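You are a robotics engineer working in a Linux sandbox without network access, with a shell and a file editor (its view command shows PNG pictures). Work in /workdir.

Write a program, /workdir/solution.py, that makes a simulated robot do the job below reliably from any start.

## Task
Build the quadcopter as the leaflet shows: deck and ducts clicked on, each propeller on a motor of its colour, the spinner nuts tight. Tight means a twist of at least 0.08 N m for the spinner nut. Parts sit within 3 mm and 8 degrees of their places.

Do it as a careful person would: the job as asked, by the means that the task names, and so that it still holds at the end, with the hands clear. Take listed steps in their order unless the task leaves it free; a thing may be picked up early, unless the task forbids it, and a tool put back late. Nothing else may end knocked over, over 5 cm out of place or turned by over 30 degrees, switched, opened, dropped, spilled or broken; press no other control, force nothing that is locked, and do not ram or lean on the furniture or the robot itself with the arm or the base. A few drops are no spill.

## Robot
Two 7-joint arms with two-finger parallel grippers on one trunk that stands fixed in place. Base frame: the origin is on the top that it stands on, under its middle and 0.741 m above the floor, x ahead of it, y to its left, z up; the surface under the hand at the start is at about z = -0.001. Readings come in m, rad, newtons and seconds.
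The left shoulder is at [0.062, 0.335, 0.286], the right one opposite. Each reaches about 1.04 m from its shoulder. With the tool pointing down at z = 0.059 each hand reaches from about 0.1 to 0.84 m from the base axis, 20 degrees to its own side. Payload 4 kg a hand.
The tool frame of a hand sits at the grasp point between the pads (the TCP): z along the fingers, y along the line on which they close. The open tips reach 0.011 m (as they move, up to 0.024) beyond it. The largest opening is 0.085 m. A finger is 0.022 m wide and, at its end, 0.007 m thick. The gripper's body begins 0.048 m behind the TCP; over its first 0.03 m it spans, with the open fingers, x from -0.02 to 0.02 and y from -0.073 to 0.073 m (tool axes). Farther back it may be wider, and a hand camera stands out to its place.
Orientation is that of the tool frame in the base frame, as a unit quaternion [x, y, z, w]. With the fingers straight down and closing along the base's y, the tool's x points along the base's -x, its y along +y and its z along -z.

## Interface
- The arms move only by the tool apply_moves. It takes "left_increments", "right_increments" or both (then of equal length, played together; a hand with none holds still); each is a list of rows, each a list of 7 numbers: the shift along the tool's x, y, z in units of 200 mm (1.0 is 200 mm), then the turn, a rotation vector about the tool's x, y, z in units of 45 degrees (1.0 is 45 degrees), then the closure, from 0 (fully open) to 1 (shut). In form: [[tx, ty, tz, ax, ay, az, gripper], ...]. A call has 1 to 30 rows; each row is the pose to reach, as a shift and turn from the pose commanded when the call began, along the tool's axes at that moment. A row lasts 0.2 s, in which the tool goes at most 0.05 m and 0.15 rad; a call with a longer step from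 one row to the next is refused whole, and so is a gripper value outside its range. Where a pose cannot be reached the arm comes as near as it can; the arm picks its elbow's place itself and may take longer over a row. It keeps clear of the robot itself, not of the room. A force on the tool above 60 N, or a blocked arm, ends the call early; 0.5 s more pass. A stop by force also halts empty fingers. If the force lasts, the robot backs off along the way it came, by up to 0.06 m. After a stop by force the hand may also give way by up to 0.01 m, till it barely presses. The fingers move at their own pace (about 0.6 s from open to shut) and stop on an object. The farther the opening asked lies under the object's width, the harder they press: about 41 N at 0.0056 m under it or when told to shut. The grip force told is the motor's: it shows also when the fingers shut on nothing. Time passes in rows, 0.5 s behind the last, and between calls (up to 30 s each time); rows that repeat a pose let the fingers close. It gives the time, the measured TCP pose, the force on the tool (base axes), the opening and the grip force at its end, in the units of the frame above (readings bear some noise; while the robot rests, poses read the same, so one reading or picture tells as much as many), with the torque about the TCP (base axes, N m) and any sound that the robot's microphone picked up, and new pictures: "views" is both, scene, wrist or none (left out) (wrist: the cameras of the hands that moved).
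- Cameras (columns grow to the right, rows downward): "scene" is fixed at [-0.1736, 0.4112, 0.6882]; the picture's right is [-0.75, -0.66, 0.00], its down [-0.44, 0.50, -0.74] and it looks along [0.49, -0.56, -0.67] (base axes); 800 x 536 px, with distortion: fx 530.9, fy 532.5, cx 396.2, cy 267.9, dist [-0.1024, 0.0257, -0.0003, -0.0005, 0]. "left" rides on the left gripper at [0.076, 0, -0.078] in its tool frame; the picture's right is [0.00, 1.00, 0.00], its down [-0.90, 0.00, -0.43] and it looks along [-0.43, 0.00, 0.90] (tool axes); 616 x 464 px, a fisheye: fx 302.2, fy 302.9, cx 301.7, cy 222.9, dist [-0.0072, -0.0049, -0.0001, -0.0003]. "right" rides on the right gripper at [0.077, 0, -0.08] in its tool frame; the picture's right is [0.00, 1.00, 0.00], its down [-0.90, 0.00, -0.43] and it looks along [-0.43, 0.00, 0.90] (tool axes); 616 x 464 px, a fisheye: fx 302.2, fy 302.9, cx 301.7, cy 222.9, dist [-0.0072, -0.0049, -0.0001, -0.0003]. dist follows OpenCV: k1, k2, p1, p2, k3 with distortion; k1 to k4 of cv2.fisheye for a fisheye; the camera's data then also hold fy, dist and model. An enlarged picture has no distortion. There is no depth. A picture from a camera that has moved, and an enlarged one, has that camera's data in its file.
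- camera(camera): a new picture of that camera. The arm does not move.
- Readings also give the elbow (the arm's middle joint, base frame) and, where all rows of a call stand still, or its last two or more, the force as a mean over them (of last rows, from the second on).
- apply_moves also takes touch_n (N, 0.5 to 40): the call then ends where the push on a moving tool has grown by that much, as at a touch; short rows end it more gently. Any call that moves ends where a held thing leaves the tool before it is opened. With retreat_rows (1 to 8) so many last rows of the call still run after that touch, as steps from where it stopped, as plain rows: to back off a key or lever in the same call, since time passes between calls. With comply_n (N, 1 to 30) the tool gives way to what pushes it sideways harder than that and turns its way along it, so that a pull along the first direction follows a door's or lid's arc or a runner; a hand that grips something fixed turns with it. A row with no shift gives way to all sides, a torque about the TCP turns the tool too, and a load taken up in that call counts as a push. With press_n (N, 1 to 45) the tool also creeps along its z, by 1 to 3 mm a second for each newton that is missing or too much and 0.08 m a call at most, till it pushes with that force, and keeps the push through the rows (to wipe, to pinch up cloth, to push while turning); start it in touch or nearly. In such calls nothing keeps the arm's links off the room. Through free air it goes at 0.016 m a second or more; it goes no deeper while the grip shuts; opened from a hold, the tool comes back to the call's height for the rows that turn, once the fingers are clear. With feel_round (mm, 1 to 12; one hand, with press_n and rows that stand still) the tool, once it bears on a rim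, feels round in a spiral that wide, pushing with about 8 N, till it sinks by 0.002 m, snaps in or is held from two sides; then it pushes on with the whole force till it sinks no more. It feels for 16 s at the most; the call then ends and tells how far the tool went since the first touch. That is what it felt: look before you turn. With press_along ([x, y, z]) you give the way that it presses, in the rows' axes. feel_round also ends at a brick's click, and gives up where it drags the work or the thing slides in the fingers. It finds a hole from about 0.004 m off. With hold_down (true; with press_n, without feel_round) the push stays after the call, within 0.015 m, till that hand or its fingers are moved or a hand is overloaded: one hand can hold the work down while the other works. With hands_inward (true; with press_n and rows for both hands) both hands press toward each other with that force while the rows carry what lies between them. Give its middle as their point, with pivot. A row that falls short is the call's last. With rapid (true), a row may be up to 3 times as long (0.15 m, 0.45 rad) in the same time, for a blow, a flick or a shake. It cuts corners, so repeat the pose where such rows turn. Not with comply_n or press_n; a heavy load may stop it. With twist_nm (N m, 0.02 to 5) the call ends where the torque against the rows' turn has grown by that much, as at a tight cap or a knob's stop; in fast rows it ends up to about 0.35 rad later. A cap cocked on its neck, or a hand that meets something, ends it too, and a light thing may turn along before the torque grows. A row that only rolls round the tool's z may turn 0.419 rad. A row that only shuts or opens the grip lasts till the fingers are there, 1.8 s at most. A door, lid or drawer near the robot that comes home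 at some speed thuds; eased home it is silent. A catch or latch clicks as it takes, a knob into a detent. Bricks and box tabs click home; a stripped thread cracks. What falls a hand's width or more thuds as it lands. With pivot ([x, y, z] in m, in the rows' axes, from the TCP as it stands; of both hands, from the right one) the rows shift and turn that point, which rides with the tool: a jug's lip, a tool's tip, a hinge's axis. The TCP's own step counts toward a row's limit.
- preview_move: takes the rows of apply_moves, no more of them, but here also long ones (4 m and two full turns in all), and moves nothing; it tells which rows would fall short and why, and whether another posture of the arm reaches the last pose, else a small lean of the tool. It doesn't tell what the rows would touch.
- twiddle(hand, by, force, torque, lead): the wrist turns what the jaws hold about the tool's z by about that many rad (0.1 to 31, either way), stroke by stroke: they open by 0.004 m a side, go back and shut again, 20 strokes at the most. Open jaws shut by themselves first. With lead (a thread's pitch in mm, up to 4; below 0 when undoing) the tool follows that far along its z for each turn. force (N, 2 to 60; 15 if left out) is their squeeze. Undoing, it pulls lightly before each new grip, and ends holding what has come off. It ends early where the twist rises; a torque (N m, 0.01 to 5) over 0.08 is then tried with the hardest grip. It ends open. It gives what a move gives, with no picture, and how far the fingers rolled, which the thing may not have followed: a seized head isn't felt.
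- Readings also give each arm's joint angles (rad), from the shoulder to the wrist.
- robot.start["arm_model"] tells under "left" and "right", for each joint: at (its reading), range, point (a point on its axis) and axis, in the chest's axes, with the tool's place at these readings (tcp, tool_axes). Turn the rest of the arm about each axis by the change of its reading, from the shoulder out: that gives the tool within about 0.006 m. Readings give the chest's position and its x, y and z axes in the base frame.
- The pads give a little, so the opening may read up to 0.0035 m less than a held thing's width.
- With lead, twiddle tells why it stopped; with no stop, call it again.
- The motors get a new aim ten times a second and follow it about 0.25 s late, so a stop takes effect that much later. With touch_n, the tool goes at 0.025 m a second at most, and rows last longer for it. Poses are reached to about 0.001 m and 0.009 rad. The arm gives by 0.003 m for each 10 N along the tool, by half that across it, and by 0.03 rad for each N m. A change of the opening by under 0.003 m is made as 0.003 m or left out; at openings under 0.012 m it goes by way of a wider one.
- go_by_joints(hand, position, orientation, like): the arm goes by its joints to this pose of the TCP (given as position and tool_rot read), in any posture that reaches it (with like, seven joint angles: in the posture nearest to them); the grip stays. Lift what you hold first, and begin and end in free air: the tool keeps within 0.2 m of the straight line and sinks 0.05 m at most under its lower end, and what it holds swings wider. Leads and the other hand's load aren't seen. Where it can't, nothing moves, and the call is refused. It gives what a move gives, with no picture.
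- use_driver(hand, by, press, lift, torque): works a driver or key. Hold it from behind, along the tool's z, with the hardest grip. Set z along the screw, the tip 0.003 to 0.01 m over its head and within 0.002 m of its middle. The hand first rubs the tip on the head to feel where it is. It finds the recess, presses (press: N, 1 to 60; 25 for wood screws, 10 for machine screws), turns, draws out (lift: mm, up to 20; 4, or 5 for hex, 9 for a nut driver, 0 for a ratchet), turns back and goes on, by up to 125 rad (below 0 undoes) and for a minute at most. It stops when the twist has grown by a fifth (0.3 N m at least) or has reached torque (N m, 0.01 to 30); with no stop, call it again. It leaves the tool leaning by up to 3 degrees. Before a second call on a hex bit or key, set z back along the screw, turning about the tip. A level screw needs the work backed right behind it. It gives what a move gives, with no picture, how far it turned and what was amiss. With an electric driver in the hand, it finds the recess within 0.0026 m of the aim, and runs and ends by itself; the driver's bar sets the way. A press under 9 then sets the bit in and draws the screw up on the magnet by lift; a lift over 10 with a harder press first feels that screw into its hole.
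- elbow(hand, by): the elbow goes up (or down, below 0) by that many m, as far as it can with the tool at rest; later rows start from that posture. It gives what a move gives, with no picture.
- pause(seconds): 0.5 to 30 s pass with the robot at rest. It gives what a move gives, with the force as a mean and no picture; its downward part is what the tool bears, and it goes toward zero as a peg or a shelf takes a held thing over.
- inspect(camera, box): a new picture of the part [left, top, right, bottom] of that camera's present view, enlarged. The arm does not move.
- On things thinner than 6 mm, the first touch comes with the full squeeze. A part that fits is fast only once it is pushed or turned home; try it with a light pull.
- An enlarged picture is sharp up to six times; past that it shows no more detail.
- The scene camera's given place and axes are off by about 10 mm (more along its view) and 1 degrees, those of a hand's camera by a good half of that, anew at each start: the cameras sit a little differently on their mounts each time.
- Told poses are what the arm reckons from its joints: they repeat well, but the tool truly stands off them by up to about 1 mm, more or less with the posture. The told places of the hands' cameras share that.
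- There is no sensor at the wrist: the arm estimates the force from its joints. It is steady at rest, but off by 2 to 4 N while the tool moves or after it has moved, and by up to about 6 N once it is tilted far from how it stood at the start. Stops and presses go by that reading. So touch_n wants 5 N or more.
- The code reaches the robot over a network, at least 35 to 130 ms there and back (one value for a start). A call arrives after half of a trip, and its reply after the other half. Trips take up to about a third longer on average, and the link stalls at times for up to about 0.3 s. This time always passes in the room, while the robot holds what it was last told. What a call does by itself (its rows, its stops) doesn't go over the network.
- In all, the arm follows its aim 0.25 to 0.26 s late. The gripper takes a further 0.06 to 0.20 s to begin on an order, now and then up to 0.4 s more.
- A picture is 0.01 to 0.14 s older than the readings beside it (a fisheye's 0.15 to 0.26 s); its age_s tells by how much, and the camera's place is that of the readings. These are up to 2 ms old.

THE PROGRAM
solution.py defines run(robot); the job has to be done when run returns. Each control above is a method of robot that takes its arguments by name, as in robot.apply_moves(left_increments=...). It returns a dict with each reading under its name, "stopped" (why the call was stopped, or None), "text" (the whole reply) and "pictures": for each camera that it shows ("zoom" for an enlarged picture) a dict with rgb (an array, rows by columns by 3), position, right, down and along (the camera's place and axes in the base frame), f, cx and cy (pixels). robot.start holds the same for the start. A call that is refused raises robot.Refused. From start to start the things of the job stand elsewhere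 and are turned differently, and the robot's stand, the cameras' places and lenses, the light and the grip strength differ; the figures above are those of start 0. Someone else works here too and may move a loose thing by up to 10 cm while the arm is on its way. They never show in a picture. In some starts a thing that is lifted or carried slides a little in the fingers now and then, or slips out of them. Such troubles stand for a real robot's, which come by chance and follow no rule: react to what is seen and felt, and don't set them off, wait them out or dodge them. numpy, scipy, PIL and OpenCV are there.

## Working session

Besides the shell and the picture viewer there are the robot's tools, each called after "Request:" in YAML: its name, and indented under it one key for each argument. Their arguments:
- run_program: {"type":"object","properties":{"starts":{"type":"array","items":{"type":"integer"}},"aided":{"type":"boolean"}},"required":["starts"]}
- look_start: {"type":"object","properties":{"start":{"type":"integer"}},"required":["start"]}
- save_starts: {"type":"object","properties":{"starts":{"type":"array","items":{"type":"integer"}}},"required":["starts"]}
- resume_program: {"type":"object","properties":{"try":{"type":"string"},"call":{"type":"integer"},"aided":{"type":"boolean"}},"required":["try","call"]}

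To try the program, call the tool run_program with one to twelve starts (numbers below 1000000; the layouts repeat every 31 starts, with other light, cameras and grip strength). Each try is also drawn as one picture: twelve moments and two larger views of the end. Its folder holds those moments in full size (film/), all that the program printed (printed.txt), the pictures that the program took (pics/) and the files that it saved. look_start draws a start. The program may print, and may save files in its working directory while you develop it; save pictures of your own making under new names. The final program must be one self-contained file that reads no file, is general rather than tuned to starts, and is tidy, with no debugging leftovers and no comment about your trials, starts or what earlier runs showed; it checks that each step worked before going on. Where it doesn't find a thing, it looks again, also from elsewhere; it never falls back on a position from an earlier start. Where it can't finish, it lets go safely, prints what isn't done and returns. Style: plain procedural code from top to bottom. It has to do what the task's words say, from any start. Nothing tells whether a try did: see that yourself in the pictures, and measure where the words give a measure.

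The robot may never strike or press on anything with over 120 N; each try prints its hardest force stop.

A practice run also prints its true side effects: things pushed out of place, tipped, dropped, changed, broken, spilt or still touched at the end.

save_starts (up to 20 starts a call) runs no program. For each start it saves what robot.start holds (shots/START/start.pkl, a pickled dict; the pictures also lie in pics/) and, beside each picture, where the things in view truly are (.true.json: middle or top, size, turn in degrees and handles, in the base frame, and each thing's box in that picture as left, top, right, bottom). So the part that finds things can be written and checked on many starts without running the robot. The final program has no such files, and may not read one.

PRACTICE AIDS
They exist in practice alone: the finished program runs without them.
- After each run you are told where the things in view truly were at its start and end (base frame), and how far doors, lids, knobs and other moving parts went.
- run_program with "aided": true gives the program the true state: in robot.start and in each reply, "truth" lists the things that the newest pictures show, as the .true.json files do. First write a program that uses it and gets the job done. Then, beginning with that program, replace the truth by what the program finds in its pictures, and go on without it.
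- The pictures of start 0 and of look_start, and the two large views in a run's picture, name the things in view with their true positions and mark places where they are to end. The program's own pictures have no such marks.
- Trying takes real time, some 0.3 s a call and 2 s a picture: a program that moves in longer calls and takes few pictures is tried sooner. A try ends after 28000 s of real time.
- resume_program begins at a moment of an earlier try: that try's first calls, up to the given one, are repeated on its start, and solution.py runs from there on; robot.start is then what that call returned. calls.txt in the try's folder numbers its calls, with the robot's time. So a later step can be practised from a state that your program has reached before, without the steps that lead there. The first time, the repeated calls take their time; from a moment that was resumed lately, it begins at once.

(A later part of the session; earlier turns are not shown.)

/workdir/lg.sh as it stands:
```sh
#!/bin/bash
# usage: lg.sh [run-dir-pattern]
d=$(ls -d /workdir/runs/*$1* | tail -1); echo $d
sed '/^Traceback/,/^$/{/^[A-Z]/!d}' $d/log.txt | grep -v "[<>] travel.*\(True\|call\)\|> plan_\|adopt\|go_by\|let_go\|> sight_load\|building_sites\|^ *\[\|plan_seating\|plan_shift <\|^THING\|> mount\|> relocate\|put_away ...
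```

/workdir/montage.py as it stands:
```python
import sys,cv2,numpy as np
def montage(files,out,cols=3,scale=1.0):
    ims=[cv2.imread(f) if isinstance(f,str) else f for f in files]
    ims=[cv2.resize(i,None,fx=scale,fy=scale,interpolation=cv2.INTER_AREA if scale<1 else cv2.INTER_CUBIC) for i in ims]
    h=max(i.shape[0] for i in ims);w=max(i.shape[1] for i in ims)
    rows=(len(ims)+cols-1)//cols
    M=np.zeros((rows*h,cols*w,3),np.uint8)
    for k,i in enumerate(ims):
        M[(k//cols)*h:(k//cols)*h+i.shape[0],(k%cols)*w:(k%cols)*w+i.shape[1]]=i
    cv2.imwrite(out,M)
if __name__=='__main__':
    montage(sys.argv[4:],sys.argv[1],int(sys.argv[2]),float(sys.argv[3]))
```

View /tmp/m.png

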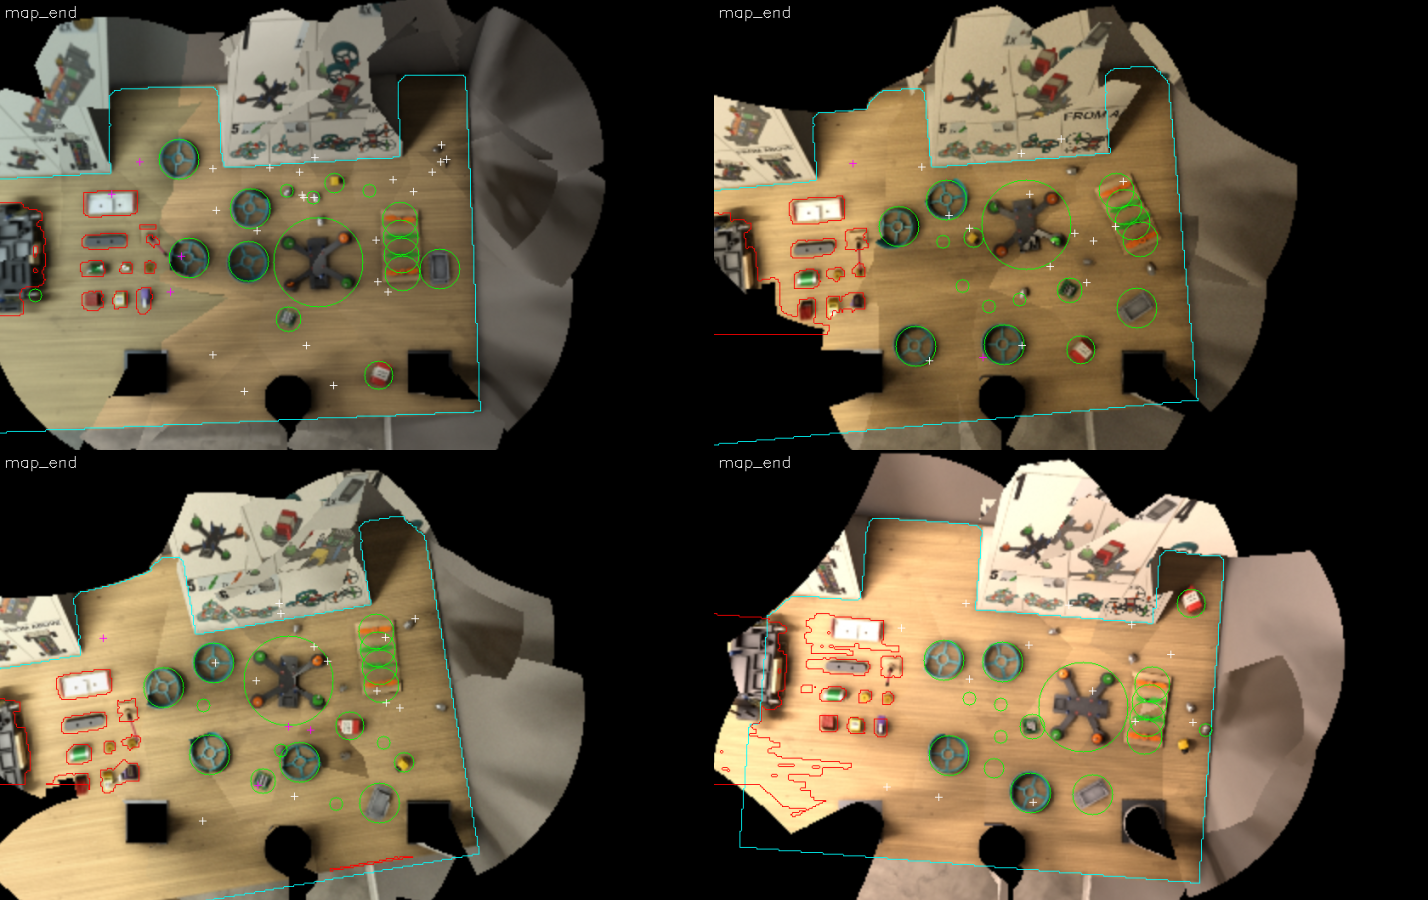

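```bash
cd /workdir && bash lg.sh 025_start2 | awk '/ADVANCE/{p=1} p' | head -24 | cut -c1-200; ls runs/025_start2/pics | awk -F_ '$1>112 && $1<135' | grep png | tr '\n' ' '; grep ROOM runs/025_start20/log.txt
```

```text
==== ADVANCE ['nut', 'nut', 'nut', 'nut']
 > pick <nut loose [ 324.64 -446.03 4.26] yaw 28.3 tilt 90.0> <plan right w16.3 o32.3 cost 8.73 hold [-19.31 -0. 19.87] yaw 0.0 tilt 130.0 target [340. 5. -3.96] yaw 87.0 tilt 0.0> [call 99 t 203.9]
 SWING left delta [-0.81 -0.39 0. 0.12 -0. 0.11 -0.03] max 0.81 time 2.9 joint err 0.126 pose err [0.18 0.01]
 fit 56 nut e0.79 c1.00 ok [ 324.44 -445.95 4.35] yaw 28.2 tilt 90.0 moved [-0.2 0.08 0.08]
 fit 57 nut e0.84 c1.00 ok [ 324.57 -445.66 4.35] yaw 28.4 tilt 90.0 moved [0.13 0.29 0.08]
 #108 {'touch_n': 7} pos [ 342.4 -436.4 23.5] F [0.3, 0.5, -1.4] open 0.0328 0.1 []
 < pick True (18.8s)
 > set_down right [340. 5. -3.96] yaw 87.0 tilt 0.0 [call 110 t 229.5]
 fit 58 nut e0.81 c1.00 ok [340.13 4.48 31.24] yaw 86.9 tilt 0.1 moved [-0.09 -0.08 -0.21]
 < sight_load True held [-3.4 -0.09 27.87] yaw 0.2 tilt 130.1 (0.8s)
 #117 {'touch_n': 8} pos [339.1 -14. 27.4] F [-1.8, 1.2, -2.3] open 0.0163 51.5 []
 #118 {'touch_n': 7} pos [339.5 -13.9 21.3] F [-2.4, 1.0, -3.3] open 0.0163 50.7 []
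 fit 59 nut e0.81 c1.00 ok [340.76 5.33 -3.82] yaw 87.0 tilt 0.0 moved [0.76 0.33 0.06]
 < set_down True (30.8s)
< relocate True (49.6s)
==== ADVANCE ['nut', 'nut', 'nut']
< plan_shift None (0.2s)
 > pick <nut loose [ 440.22 -311.06 4.29] yaw 28.0 tilt 90.0> <plan right w16.3 o32.3 cost 0.38 hold [-18.28 -0. 6. ] yaw 0.0 tilt 90.0 target [259.33 -4.07 4.19] yaw 58.0 tilt 90.0> [call 121 t 251.5
 fit 60 nut e0.79 c1.00 ok [ 439.79 -310.85 4.33] yaw 27.5 tilt 90.0 moved [-0.43 0.21 0.06]
 fit 61 nut e0.82 c1.00 ok [ 439.99 -311. 4.28] yaw 27.5 tilt 90.0 moved [ 0.19 -0.15 0.01]
 #131 {'touch_n': 7} pos [ 444.9 -308.2 22.7] F [0.6, 0.3, -1.5] open 0.0333 0.0 []
 < pick True (18.1s)
 > set_down right [259.33 -4.07 4.19] yaw 58.0 tilt 90.0 [call 133 t 279.5]
 fit 62 nut e0.85 c1.00 ok [259.12 -4.36 40.54] yaw 58.5 tilt 90.5 moved [-0.25 -0.36 0.03]
113_zoom.png 115_zoom.png 118_zoom.png 121_zoom.png 125_zoom.png 130_zoom.png 132_zoom.png ROOM {'front': -45, 'right': -469, 'back': 754} -4.5
ROOM {'front': -45, 'right': -469, 'back': 754} -4.5
```

```bash
cd /workdir && sed -i 's/runs\/\*$1\* /runs\/*$1 /' lg.sh; bash lg.sh 025_start2 | awk '/ADVANCE/{p=1} p' | head -24 | cut -c1-200; ls runs/025_start2/pics | awk -F_ '$1>132 && $1<185' | grep png | tr '\n' ' '
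```

```text
==== ADVANCE ['nut', 'nut', 'nut', 'nut']
< plan_shift None (0.1s)
 > pick <nut loose [ 562.07 -359.32 2.34] yaw -171.5 tilt 90.0> <plan right w18.73473430653209 o34.73473430653209 cost 2.38 hold [-19.44 -0.9 6.14] yaw 2.6 tilt 80.3 target [408.37 176.66 2.14] yaw -1
 fit 54 nut e0.82 c1.00 ok [ 562.34 -359.32 2.43] yaw -171.4 tilt 90.0 moved [0.26 0. 0.11]
 fit 55 nut e0.84 c1.00 ok [ 562.45 -359.34 2.47] yaw -171.3 tilt 90.0 moved [ 0.12 -0.02 0.15]
 #111 {'touch_n': 7} pos [ 556.3 -359.2 22. ] F [-1.2, -0.2, 2.5] open 0.0348 0.0 []
 #113 {} pos [ 556.3 -359.2 57.9] F [-1.0, 1.1, 1.6] open 0.0072 0.0 STOP ['stopped in row 10 (right hand): the held thing left the tool
 < pick False (18.1s)
< relocate False (18.1s)
> find_lost [call 114 t 239.3]
 > look_round <nut lost [ 562.44 -359.18 38.19] yaw -171.1 tilt 90.1> [call 114 t 239.3]
 > look_at [ 551.87 -360.83 -6.01] 230 -2.2 [call 114 t 239.3]
 > look_at [ 551.87 -360.83 -6.01] 310 -0.20000000000000018 [call 118 t 251.5]
 fit 56 nut e0.81 c1.00 ok [ 585.8 -347.96 -5.83] yaw 0.0 tilt 0.0 moved [ 0.48 -0.21 0. ]
 recognise right nut [ 588.08 -346.61 2.32] True 0.7s
 > sweep 1.7999999999999998 False [call 122 t 257.7]
 > look_at [ 585.8 -347.96 -6.01] 130 [call 122 t 257.7]
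 > look_at [ 116.01 -338.31 -6.01] 310 1.7999999999999998 [call 125 t 262.2]
 > look_at [ 520.4 -318.88 -6.01] 310 1.7999999999999998 [call 128 t 268.9]
 fit 57 nut e0.76 c1.00 ok [ 585.67 -348.21 -5.84] yaw 10.3 tilt 0.0 moved [-0.41 0.53 -0.01]
 recognise right nut [ 585.34 -347.02 2.32] True 0.8s
 > look_at [ 585.67 -348.21 -6.01] 130 [call 132 t 274.7]
 > look_at [509.85 -99.14 -6.01] 310 1.7999999999999998 [call 135 t 285.6]
 fit 58 nut e0.78 c1.00 ok [ 585.97 -348.45 -5.84] yaw 20.6 tilt 0.0 moved [-0.48 -0.62 -0. ]
143_right.png 146_right.png 147_zoom.png 150_right.png 154_right.png 157_right.png 158_zoom.png 162_right.png 165_right.png 166_zoom.png 170_right.png 173_right.png 178_right.png 179_zoom.png 182_right.png 
```

```bash
cd /workdir && python3 montage.py /tmp/m.png 3 0.7 runs/025_start2/pics/{143,150}_right.png runs/025_start2/f056.jpg runs/025_start20/f{076,077,079}.jpg
```

```text
(no output)
```

View /tmp/m.png

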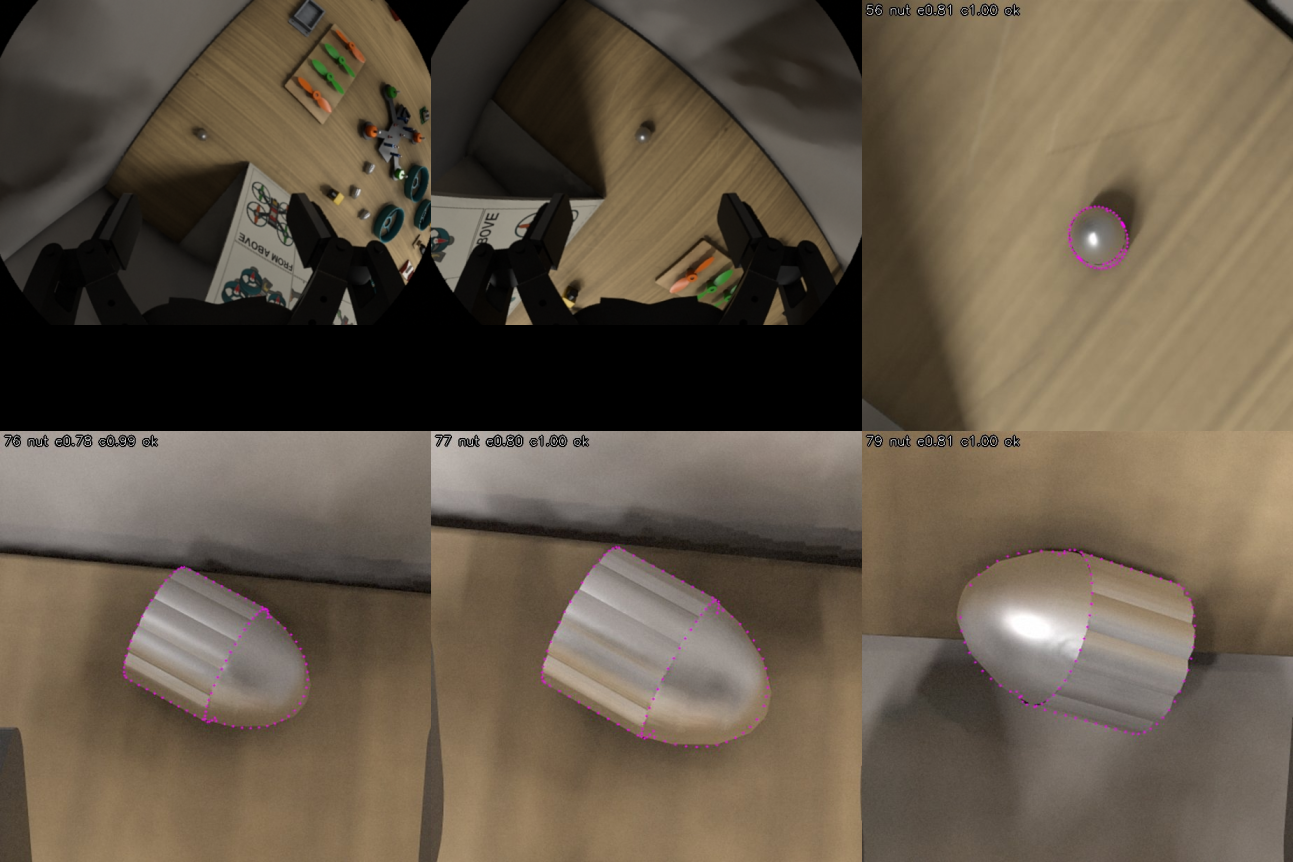

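```bash
cd /workdir && wc -l src/* dev/* && cat build.py ed.py
```

```text
    77 src/a_head.py
   131 src/b_shapes.py
   201 src/c_parts.py
   165 src/d_vision.py
   437 src/e_arms.py
   205 src/f_measure.py
   326 src/g_survey.py
   192 src/h_plan.py
   191 src/i_work.py
   178 src/j_main.py
   139 dev/dbg.py
    46 dev/t1.py
    28 dev/t2.py
    19 dev/t3.py
    14 dev/t4.py
     6 dev/t5.py
     2 dev/t6.py
    19 dev/t7.py
    11 dev/t8.py
  2387 total
import sys,glob
s=''.join(open(f).read() for f in sorted(glob.glob('/workdir/src/*.py')))
for d in sys.argv[1:]: s+='\n\n'+open(f'/workdir/dev/{d}.py').read()
open('/workdir/solution.py','w').write(s)
compile(s,'solution.py','exec');print(len(s.splitlines()),'lines')
def sub(f, *pairs):
    p='/workdir/src/'+f+'.py' if '/' not in f else '/workdir/'+f; s=open(p).read()
    for a,b in zip(pairs[::2],pairs[1::2]):
        assert s.count(a)==1,(f,s.count(a),a)
        s=s.replace(a,b)
    open(p,'w').write(s)
def fn(f, name, text):
    import re
    p='/workdir/src/'+f+'.py'; s=open(p).read()
    a=s.index('def '+name+'('); m=re.search(r'\n\n\n(?=\S)',s[a:]); b=a+m.start() if m else len(s.rstrip('\n'))
    s=s[:a]+text.strip('\n')+s[b:] if text else s[:a].rstrip('\n')+s[b:]
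    open(p,'w').write(s)
```

```bash
cd /workdir && cat src/a_head.py src/b_shapes.py src/c_parts.py
```

```text
"""Builds the quadcopter of the leaflet with two arms.

Every part has a small solid model. A part is found by its colour, measured by fitting the model's
edges to enlarged pictures, measured again in the hand, set on the frame and checked there.
Lengths are in mm and angles in rad; a pose is a 4 x 4 matrix.
"""
import itertools

import cv2
import numpy as np
from scipy import ndimage
from scipy.optimize import least_squares
from scipy.spatial.distance import cdist
from scipy.spatial.transform import Rotation

PI = np.pi
DEG = PI / 180
X, Y, Z = np.eye(3)
HANDS = ("left", "right")


# ---------------------------------------------------------------- poses

def unit(v):
    return v / (np.linalg.norm(v, axis=-1, keepdims=True) + 1e-12)


def shift(x=0.0, y=0.0, z=0.0):
    pose = np.eye(4)
    pose[:3, 3] = x, y, z
    return pose


def turn(rotvec):
    pose = np.eye(4)
    pose[:3, :3] = cv2.Rodrigues(np.asarray(rotvec, float))[0]
    return pose


def inverse(pose):
    back = np.eye(4)
    back[:3, :3] = pose[:3, :3].T
    back[:3, 3] = -pose[:3, :3].T @ pose[:3, 3]
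    return back


def apply(pose, points):
    return np.asarray(points, float) @ pose[:3, :3].T + pose[:3, 3]


def rotvec_of(pose):
    return Rotation.from_matrix(pose[:3, :3]).as_rotvec()


def yaw_of(pose):
    return np.arctan2(pose[1, 0], pose[0, 0])


def wrap(angle, period=2 * PI):
    return (angle + period / 2) % period - period / 2


def angle_between(a, b):
    return np.arccos(np.clip(unit(a) @ unit(b), -1, 1))


def gap(a, b):
    """The distance and the angle between two poses."""
    return np.linalg.norm(a[:3, 3] - b[:3, 3]), np.linalg.norm(rotvec_of(inverse(a) @ b))


def nudged(pose, motion):
    """The pose shifted by motion[:3] and turned about its origin by motion[3:], in base axes."""
    moved = turn(motion[3:]) @ pose
    moved[:3, 3] = pose[:3, 3] + motion[:3]
    return moved


# ---------------------------------------------------------------- solid models

def new_model():
    return {"solids": [], "edges": [], "limbs": [], "patches": [], "mirror": False}


def outline(sx, sy, corner, pitch):
    """Points round a rectangle with rounded corners, and their outward normals."""
    points, normals = [], []
    core = np.array([sx / 2 - corner, sy / 2 - corner, 0])
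    arc = max(3, round(corner * PI / 2 / pitch)) if corner > 1.3 else 0
    for k in range(4):
        normal = np.round([np.cos(k * PI / 2), np.sin(k * PI / 2), 0])
        along = np.cross(Z, normal)
        count = int(2 * abs(core @ along) / pitch + 0.3)
        for t in (np.arange(count) + 0.5) / max(count, 1) * 2 - 1:
            points.append(core * (normal + t * along) + corner * normal)
            normals.append(normal)
        for a in (k + (np.arange(arc) + 0.5) / max(arc, 1)) * PI / 2:
            normals.append(np.array([np.cos(a), np.sin(a), 0]))
            points.append(core * (normal + along) + corner * normals[-1])
    return np.array(points), np.array(normals)


def add_edge(model, at, point, side_a, side_b, fillet=0.0):
    """One sample of the edge between two faces with the normals side_a and side_b."""
    core = apply(at, point - fillet * (side_a + side_b))
    model["edges"].append(np.r_[core, at[:3, :3] @ side_a, at[:3, :3] @ side_b, fillet])


def add_loop(model, at, sx, sy, corner, z, up=1, out=1, fillet=0.0, pitch=2.5):
    for point, normal in zip(*outline(sx, sy, corner, pitch)):
        add_edge(model, at, point + z * Z, up * Z, out * normal, fillet)


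def add_limb(model, at, centre, radius, slope=0.0):
    """A ring of a smooth surface: it adds to the outline wherever the view grazes it."""
    for side in (-1, 1):
        model["limbs"].append(np.r_[apply(at, centre), at[:3, 2], radius, slope, side])


def add_solid(model, at, sx, sy, corner, z0, z1, wall=1e3):
    model["solids"].append((inverse(at), sx / 2 - corner, sy / 2 - corner, corner, z0, z1, wall))


def add_patch(model, at, point, normal, colour):
    model["patches"].append(np.r_[apply(at, point), at[:3, :3] @ normal, COLOURS.index(colour)])


def add_prism(model, at, sx, sy, corner, z0, z1, colour=None, wall=1e3, fillet=0.0, pitch=2.5):
    """An upright prism with rounded corners; with a wall it is hollow."""
    add_solid(model, at, sx, sy, corner, z0 + 0.6 * fillet, z1 - 0.6 * fillet, wall)
    for z, up in ((z0, -1), (z1, 1)):
        add_loop(model, at, sx, sy, corner, z, up, 1, fillet, pitch)
        if wall < sx:
            add_loop(model, at, sx - 2 * wall, sy - 2 * wall, max(corner - wall, 0), z, up, -1, 0, pitch)
    count = int((z1 - z0 - 2 * fillet) / min(pitch, 2.5) + 0.3)
    levels = z0 + fillet + (np.arange(count) + 0.5) / max(count, 1) * (z1 - z0 - 2 * fillet)
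    for i, j in itertools.product((-1, 1), repeat=2) if sx > 2 * corner else [(0, 0)]:
        for z in levels:
            add_limb(model, at, [i * (sx / 2 - corner), j * (sy / 2 - corner), z], corner)
    if colour:
        for point, normal in zip(*outline(sx, sy, corner, 2 * pitch)):
            add_patch(model, at, point + (z0 + z1) / 2 * Z, normal, colour)
            add_patch(model, at, point + z1 * Z - min(wall / 2, 1.5, sx / 8) * normal, Z, colour)
            if wall < sx:
                add_patch(model, at, point + (z0 + z1) / 2 * Z - wall * normal, -normal, colour)


def add_round(model, at, diameter, z0, z1, colour=None, **more):
    add_prism(model, at, diameter, diameter, diameter / 2, z0, z1, colour, **more)


def finished(model):
    for key, width in (("edges", 10), ("limbs", 9), ("patches", 7)):
        model[key] = np.array(model[key]).reshape(-1, width)
    return model


def hidden(points, eye, bodies):
    """Which points are covered, seen from the eye, by the bodies (pairs of model and pose)."""
    covered = np.zeros(len(points), bool)
    steps = np.linspace(0, 1, 9)
    for model, pose in bodies:
        local = apply(inverse(pose), np.vstack([points, eye]))
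        for at, hx, hy, corner, z0, z1, wall in model["solids"]:
            p = apply(at, local)
            p, ray = p[:-1], p[-1] - p[:-1]
            ends = (np.array([[z0], [z1]]) - p[:, 2]) / (ray[:, 2] + 1e-9)
            t0, t1 = np.clip(ends.min(0), 0, 1), np.clip(ends.max(0), 0, 1)
            t = t0[:, None] + (t1 - t0)[:, None] * steps
            dx = np.abs(p[:, :1] + t * ray[:, :1]) - hx
            dy = np.abs(p[:, 1:2] + t * ray[:, 1:2]) - hy
            depth = corner - np.hypot(np.maximum(dx, 0), np.maximum(dy, 0)) - np.minimum(np.maximum(dx, dy), 0)
            covered |= (t1 > t0) & (depth.max(1) > 0) & (depth.min(1) < wall)
    return covered


def all_contours(model, eye):
    """Every contour sample in the model's axes: place, normal across the view, way out, and if it faces the eye."""
    edges, limbs = model["edges"], model["limbs"]
    core, a, b, fillet = edges[:, :3], edges[:, 3:6], edges[:, 6:9], edges[:, 9:]
    ray = unit(eye - core)
    facing_a, facing_b = (a * ray).sum(1), (b * ray).sum(1)
    normal = unit(np.cross(np.cross(a, b), ray))
    normal *= np.where((normal * (a + b)).sum(1) < 0, -1, 1)[:, None]
    crease = (facing_a > 0) & (facing_b > 0)
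    out = np.where(crease[:, None], unit(a + b), normal)
    facing = (np.maximum(facing_a, facing_b) > 0) & ~(crease & (np.minimum(facing_a, facing_b) < 0.1))
    centre, axis, radius, slope, side = limbs[:, :3], limbs[:, 3:6], limbs[:, 6:7], limbs[:, 7:8], limbs[:, 8:]
    height = ((eye - centre) * axis).sum(1, keepdims=True)
    across = eye - centre - height * axis
    cos = (radius - slope * height) / (np.linalg.norm(across, axis=1, keepdims=True) + 1e-9)
    sin = side * np.sqrt(np.clip(1 - cos ** 2, 0, 1))
    radial = cos * unit(across) + sin * np.cross(axis, unit(across))
    limb_normal = unit(radial + slope * axis)
    return (np.vstack([core + fillet * out, centre + radius * radial]), np.vstack([normal, limb_normal]),
            np.vstack([out, limb_normal]), np.r_[facing, np.abs(cos[:, 0]) < 0.9])


def contours(model, pose, view, others=()):
    """The contour samples that a view can see, and their normals, in the base frame."""
    eye = view["pose"][:3, 3]
    points, normals, out, facing = all_contours(model, apply(inverse(pose), eye))
    probes = apply(pose, (points + 0.25 * out)[facing])
    points, normals = apply(pose, points[facing]), normals[facing] @ pose[:3, :3].T
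    seen = in_picture(view, project(view, points), 6)
    seen &= ~hidden(probes + 0.5 * unit(eye - probes), eye, [(model, pose), *others, *view["bodies"]])
    return points[seen], normals[seen]


# ---------------------------------------------------------------- the kit

HUES = {"red": (-15, 30, 0.55), "orange": (38, 70, 0.9), "yellow": (72, 98, 0.85), "green": (108, 140, 0.6),
        "board": (128, 168, 0.28), "teal": (166, 205, 0.3), "blue": (208, 265, 0.3)}
COLOURS = [*HUES, "grey", "wood"]
WOOD = np.array([0.19, -0.38])
HERE = np.eye(4)
MOTORS = [(68, 50, "orange"), (-68, 50, "green"), (-68, -50, "orange"), (68, -50, "green")]


def frame_model():
    model = new_model()
    add_prism(model, shift(0, -4), 44, 124, 3, 9, 12, "grey", fillet=1.0, pitch=5)
    for x, y, colour in MOTORS:
        at, i, j = shift(x, y), np.sign(x), np.sign(y)
        add_round(model, at, 34, 9, 12, fillet=1.0, pitch=5)
        add_prism(model, at @ turn(Z * np.arctan2(32 * j, 50 * i)) @ shift(-35), 50, 14.8, 0, 9, 12, fillet=1.0, pitch=5)
        add_round(model, at, 21.9, 12, 24.8, colour)
        add_solid(model, at, 18.4, 18.4, 9.2, 24.8, 27.1)
        add_loop(model, at, 18.5, 18.5, 9.25, 27.1)
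        for point in outline(12, 12, 6, 3)[0]:
            add_patch(model, at, point + 27.1 * Z, Z, colour)
        add_solid(model, at, 4.6, 4.6, 2.3, 27.1, 42.3)
        add_loop(model, at, 4.8, 4.8, 2.4, 43.0, fillet=1.4)
        for z in (37, 38, 39, 40, 41):
            add_limb(model, at, z * Z, 2.45)
        add_round(model, shift(15 * i, 4 + 34 * j), 6.3, 12, 37.9, "blue")
        add_round(model, shift(15 * i, 4 + 34 * j), 3.8, 37.9, 42.7)
        add_round(model, shift(15.25 * i, 4 + 15.25 * j), 6.2, 12, 15.6, "red")
        add_round(model, shift(15.25 * i, 4 + 15.25 * j), 2.8, 15.6, 22.7)
    add_tray(model, shift(0, -52), 20, 17, 12, 12, 19.7)
    return finished(model)


def add_tray(model, at, sx, sy, base, floor, top):
    """Four walls with a lead-in round a pocket of sx by sy."""
    add_solid(model, at, sx + 6.2, sy + 6.2, 0, base - 1, floor)
    add_solid(model, at, sx + 6.2, sy + 6.2, 0, floor, top - 1.25, 3.1)
    add_solid(model, at, sx + 6.2, sy + 6.2, 0, floor, top, 1.5)
    add_loop(model, at, sx + 6.2, sy + 6.2, 0, top)
    add_loop(model, at, sx + 6.2, sy + 6.2, 0, base + 0.3, -1)
    add_loop(model, at, sx, sy, 0, top - 1.25, 1, -1)
    add_loop(model, at, sx, sy, 0, floor + 0.3, -1, -1)


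def camera_model():
    model = new_model()
    add_prism(model, HERE, 18.9, 16, 1, 0, 28, "yellow", fillet=1.0, pitch=1.5)
    add_round(model, shift(0, 0, 19) @ turn(X * PI / 2), 13.3, 8, 19, "grey", pitch=2)
    return finished(model)


def board_model():
    model = new_model()
    add_prism(model, HERE, 38, 38, 3.2, 0, 1.9, "board", pitch=2)
    add_solid(model, HERE, 21.5, 22, 0, 1.9, 6.7)
    add_loop(model, HERE, 21.8, 22, 0, 2.2, -1)
    for i, j in itertools.product((-1, 1), repeat=2):
        add_loop(model, shift(15.25 * i, 15.25 * j), 3.8, 3.8, 1.9, 1.9, 1, -1)
        for z in (4, 6, 8, 10, 12):
            add_limb(model, HERE, [10.3 * i, 10.6 * j, z], 0.45)
    for x in (-10, -6, -2, 2, 6, 10):
        add_solid(model, shift(x), 1.4, 22, 0, 6.7, 14.1)
        add_loop(model, shift(x), 1.4, 22, 0, 14.1, pitch=4.5)
        add_patch(model, shift(x), 14.1 * Z, Z, "grey")
    return finished(model)


def deck_model():
    model = new_model()
    add_prism(model, HERE, 42.1, 80.1, 3.3, 0, 2.5, "grey")
    add_tray(model, HERE, 31, 53, 2.5, 4.2, 13.75)
    for i, j in itertools.product((-1, 1), repeat=2):
        add_loop(model, shift(15 * i, 34 * j), 4.6, 4.6, 2.3, 2.5, 1, -1)
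    for point in outline(34, 56, 0, 6)[0]:
        add_patch(model, HERE, point + 13.75 * Z, Z, "grey")
    return finished(model)


def battery_model():
    model = new_model()
    add_prism(model, HERE, 30.1, 52, 1.75, 0, 28, fillet=1.75)
    for j in (-1, 1):
        for x in range(-12, 13, 3):
            add_edge(model, HERE, np.array([x, 11.7 * j, 28.1]), Z, j * Y)
        for a, y in itertools.product((-9, 0, 9), (15, 22)):
            add_patch(model, HERE, [a, j * y, 28], Z, "red")
            add_patch(model, HERE, [a, j * 26, y - 4], j * Y, "red")
            for i in (-1, 1):
                add_patch(model, HERE, [15 * i, j * y, 14 + a], i * X, "red")
        for a in (-9, 0, 9):
            add_patch(model, HERE, [a, 9 * j, 28], Z, "grey")
            add_patch(model, HERE, [15 * j, a, 20], j * X, "grey")
    return finished(model)


def duct_model():
    model = new_model()
    add_solid(model, HERE, 84, 84, 42, 0, 12, 1.9)
    add_solid(model, HERE, 85, 85, 42.5, 12, 22, 1.2)
    add_solid(model, HERE, 87, 87, 43.5, 22, 26.5, 1.2)
    add_loop(model, HERE, 88, 88, 44, 26.9, pitch=3.5)
    add_loop(model, HERE, 80, 80, 40, 0, -1, -1, pitch=3.5)
    add_loop(model, HERE, 84, 84, 42, 0, -1, pitch=3.5)
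    add_round(model, HERE, 30, 0, 6.6, "teal", wall=3.65, pitch=2)
    for point, normal in zip(*outline(86, 86, 43, 10)):
        add_patch(model, HERE, point + 26.9 * Z, Z, "teal")
        add_patch(model, HERE, point + 14 * Z - 2 * normal, -normal, "teal")
    for k in range(4):
        add_prism(model, turn(Z * k * PI / 2) @ shift(27.5), 26, 6, 0, 0.2, 3.4, "teal", pitch=3)
    return finished(model)


def propeller_model(colour, twist):
    model = new_model()
    add_round(model, HERE, 13.95, 0, 8.3, colour, pitch=1.2)
    add_loop(model, HERE, 5.1, 5.1, 2.55, 8.3, 1, -1, pitch=1)
    for k in range(2):
        at = turn(Z * k * PI) @ shift(21.3, 0, 4.1) @ turn(X * twist)
        add_solid(model, at, 33, 10, 5, -0.5, 0)
        for a in np.arange(-130, 131, 10) * DEG:
            add_edge(model, at, np.array([17 * np.cos(a), 6.75 * np.sin(a), 0]), Z,
                     unit(np.array([6.75 * np.cos(a), 17 * np.sin(a), 0])))
        for x, y in itertools.product((-9, -3, 3, 9, 13), (-2.5, 2.5)):
            add_patch(model, at, [x, y, 0.3], Z, colour)
    return finished(model)


def nut_model():
    model = new_model()
    add_round(model, HERE, 16.35, 0, 12, pitch=1.2)
    add_loop(model, HERE, 5.2, 5.2, 2.6, 0, -1, -1)
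    for a in np.arange(6, 84, 7) * DEG:
        add_limb(model, HERE, (12 + 9.45 * np.sin(a)) * Z, 7.55 * np.cos(a), 0.8 * np.tan(a))
    for diameter, top in ((14, 14.5), (11.5, 17.5), (7, 20)):
        add_solid(model, HERE, diameter, diameter, diameter / 2, 12, top)
    for normal in outline(8, 8, 4, 2)[1]:
        for radius, z, slope in ((8.2, 3, 0), (8.2, 9, 0), (7.2, 15, 0.3), (5.2, 19, 0.9), (2.6, 20.9, 2.2)):
            add_patch(model, HERE, radius * normal + z * Z, unit(normal + slope * Z), "grey")
    return finished({**model, "mirror": True})


def grip(axis, width, centre, span, floor, ledge=False, up=Z):
    """Two opposite faces to hold: their middle, half extent (across, up), and the lowest place for the finger tips.

    The floor always counts where the part has a ledge there, and otherwise only when it is set into its seat.
    """
    return {"axis": axis, "width": width, "centre": np.array(centre, float), "span": span, "floor": floor, "ledge": ledge, "up": up}


def nut_grips():
    """A nut is held by its flats, or, where a lying one leaves no room for that, aslant or by its ends."""
    flats = [grip(axis, 16.3, (0, 0, 6), (4, 5.5), 3) for axis in outline(8, 8, 4, 2)[1][:6] @ turn(Z * PI / 12)[:3, :3]]
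    return flats + [grip(np.cos(a) * Y + np.sin(a) * Z, min(23.2, 16.3 + 9.3 * abs(a)), (0, 0, 9.5), (3, 1.5), 3, up=X)
                    for a in np.r_[-75:0:15, 15:91:15] * DEG]


def kind(title, model, count, symmetry, radius, height, colour, area, grips, rests=(HERE,), lead=0.0, slant=0, press=None):
    """Radius and height bound the part; area bounds its outline on the map; lead is how far it sinks into its
    seat; slant is how far the hand may lean (degrees) while seating it; rests are the ways it can lie, the usual one first."""
    return {"title": title, "model": model, "count": count, "symmetry": symmetry, "radius": radius, "height": height,
            "colour": colour, "area": area, "grips": grips, "rests": rests, "lead": lead, "slant": slant,
            "press": press}


def lying(rotvec, height, middle):
    return shift(0, 0, height) @ turn(rotvec) @ shift(0, 0, -middle)


KINDS = {
    "duct": kind("duct", duct_model(), 4, 4, 44, 27, "teal", (4500, 12500),
                 [grip(way, 4, 40.5 * way + 16 * Z, (3, 8), 6) for way in outline(8, 8, 4, 2)[1][1::3]], lead=15, press=(36, 3.4)),
    "frame": kind("frame", frame_model(), 1, 1, 102, 44, "grey", (8000, 50000), [grip(X, 44, (0, 0, 10), (8, 2), 4)]),
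    "camera": kind("camera", camera_model(), 1, 1, 20, 28, "yellow", (400, 2100),
                   [grip(X, 19, (0, 0, 19), (7, 7), 11), grip(Y, 27.5, (0, -5.7, 19), (4, 4), 11)],
                   [HERE, lying(Y * PI / 2, 9.5, 14), lying(-Y * PI / 2, 9.5, 14), lying(-X * PI / 2, 8, 14), lying(Y * PI, 14, 14)],
                   lead=8, slant=30),
    "board": kind("flight board", board_model(), 1, 2, 26, 14, "grey", (1150, 2900),
                  [grip(X, 21.6, (0, 0, 9), (10, 4), 5, True), grip(Y, 22, (0, 0, 9), (10, 4), 5, True)], lead=7, slant=20),
    "deck": kind("deck", deck_model(), 1, 2, 45, 14, "grey", (2900, 6000),
                 [grip(X, 37.2, (0, 0, 9), (10, 4), 3.8, True), grip(Y, 59.2, (0, 0, 9), (10, 4), 3.8, True)],
                 lead=5, press=(13, 4.4)),
    "battery": kind("battery", battery_model(), 1, 2, 30, 28, "red", (900, 4800),
                    [grip(X, 30, (0, 0, 19), (9, 7), 14.5), grip(Y, 52, (0, 0, 19), (9, 7), 14.5)],
                    [HERE, lying(Y * PI / 2, 15, 14), lying(X * PI / 2, 26, 14)], lead=9.5, slant=20),
    "orange": kind("orange propeller", propeller_model("orange", 16.7 * DEG), 2, 2, 38, 8.3, "orange", (650, 1900),
                   [grip(Y, 14, (0, 0, 4.5), (2, 3), 1.3)], [shift(0, 0, 16.1), HERE], lead=16.5, slant=40),
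    "green": kind("green propeller", propeller_model("green", -16.7 * DEG), 2, 2, 38, 8.3, "green", (650, 1900),
                  [grip(Y, 14, (0, 0, 4.5), (2, 3), 1.3)], [shift(0, 0, 16.1), HERE], lead=16.5, slant=40),
    "nut": kind("spinner nut", nut_model(), 4, 12, 12, 21.4, "grey", (150, 1000), nut_grips(),
                [lying(Y * PI / 2, 8.15, 10.7), HERE, lying(Y * 117 * DEG, 7.8, 10.7)], lead=5),
}
THREAD = 3.6
STEPS = [[("camera", shift(0, -51.3, 12.3)), ("board", shift(0, 4, 16.2))],
         [("deck", shift(0, 4, 38.1))],
         [("battery", shift(0, 4, 43.1))],
         [("duct", shift(x, y, 12)) for x, y, _ in MOTORS],
         [(colour, shift(x, y, 27.6) @ turn(Z * PI / 2)) for x, y, colour in MOTORS],
         [("nut", shift(x, y, 36)) for x, y, _ in MOTORS]]
```

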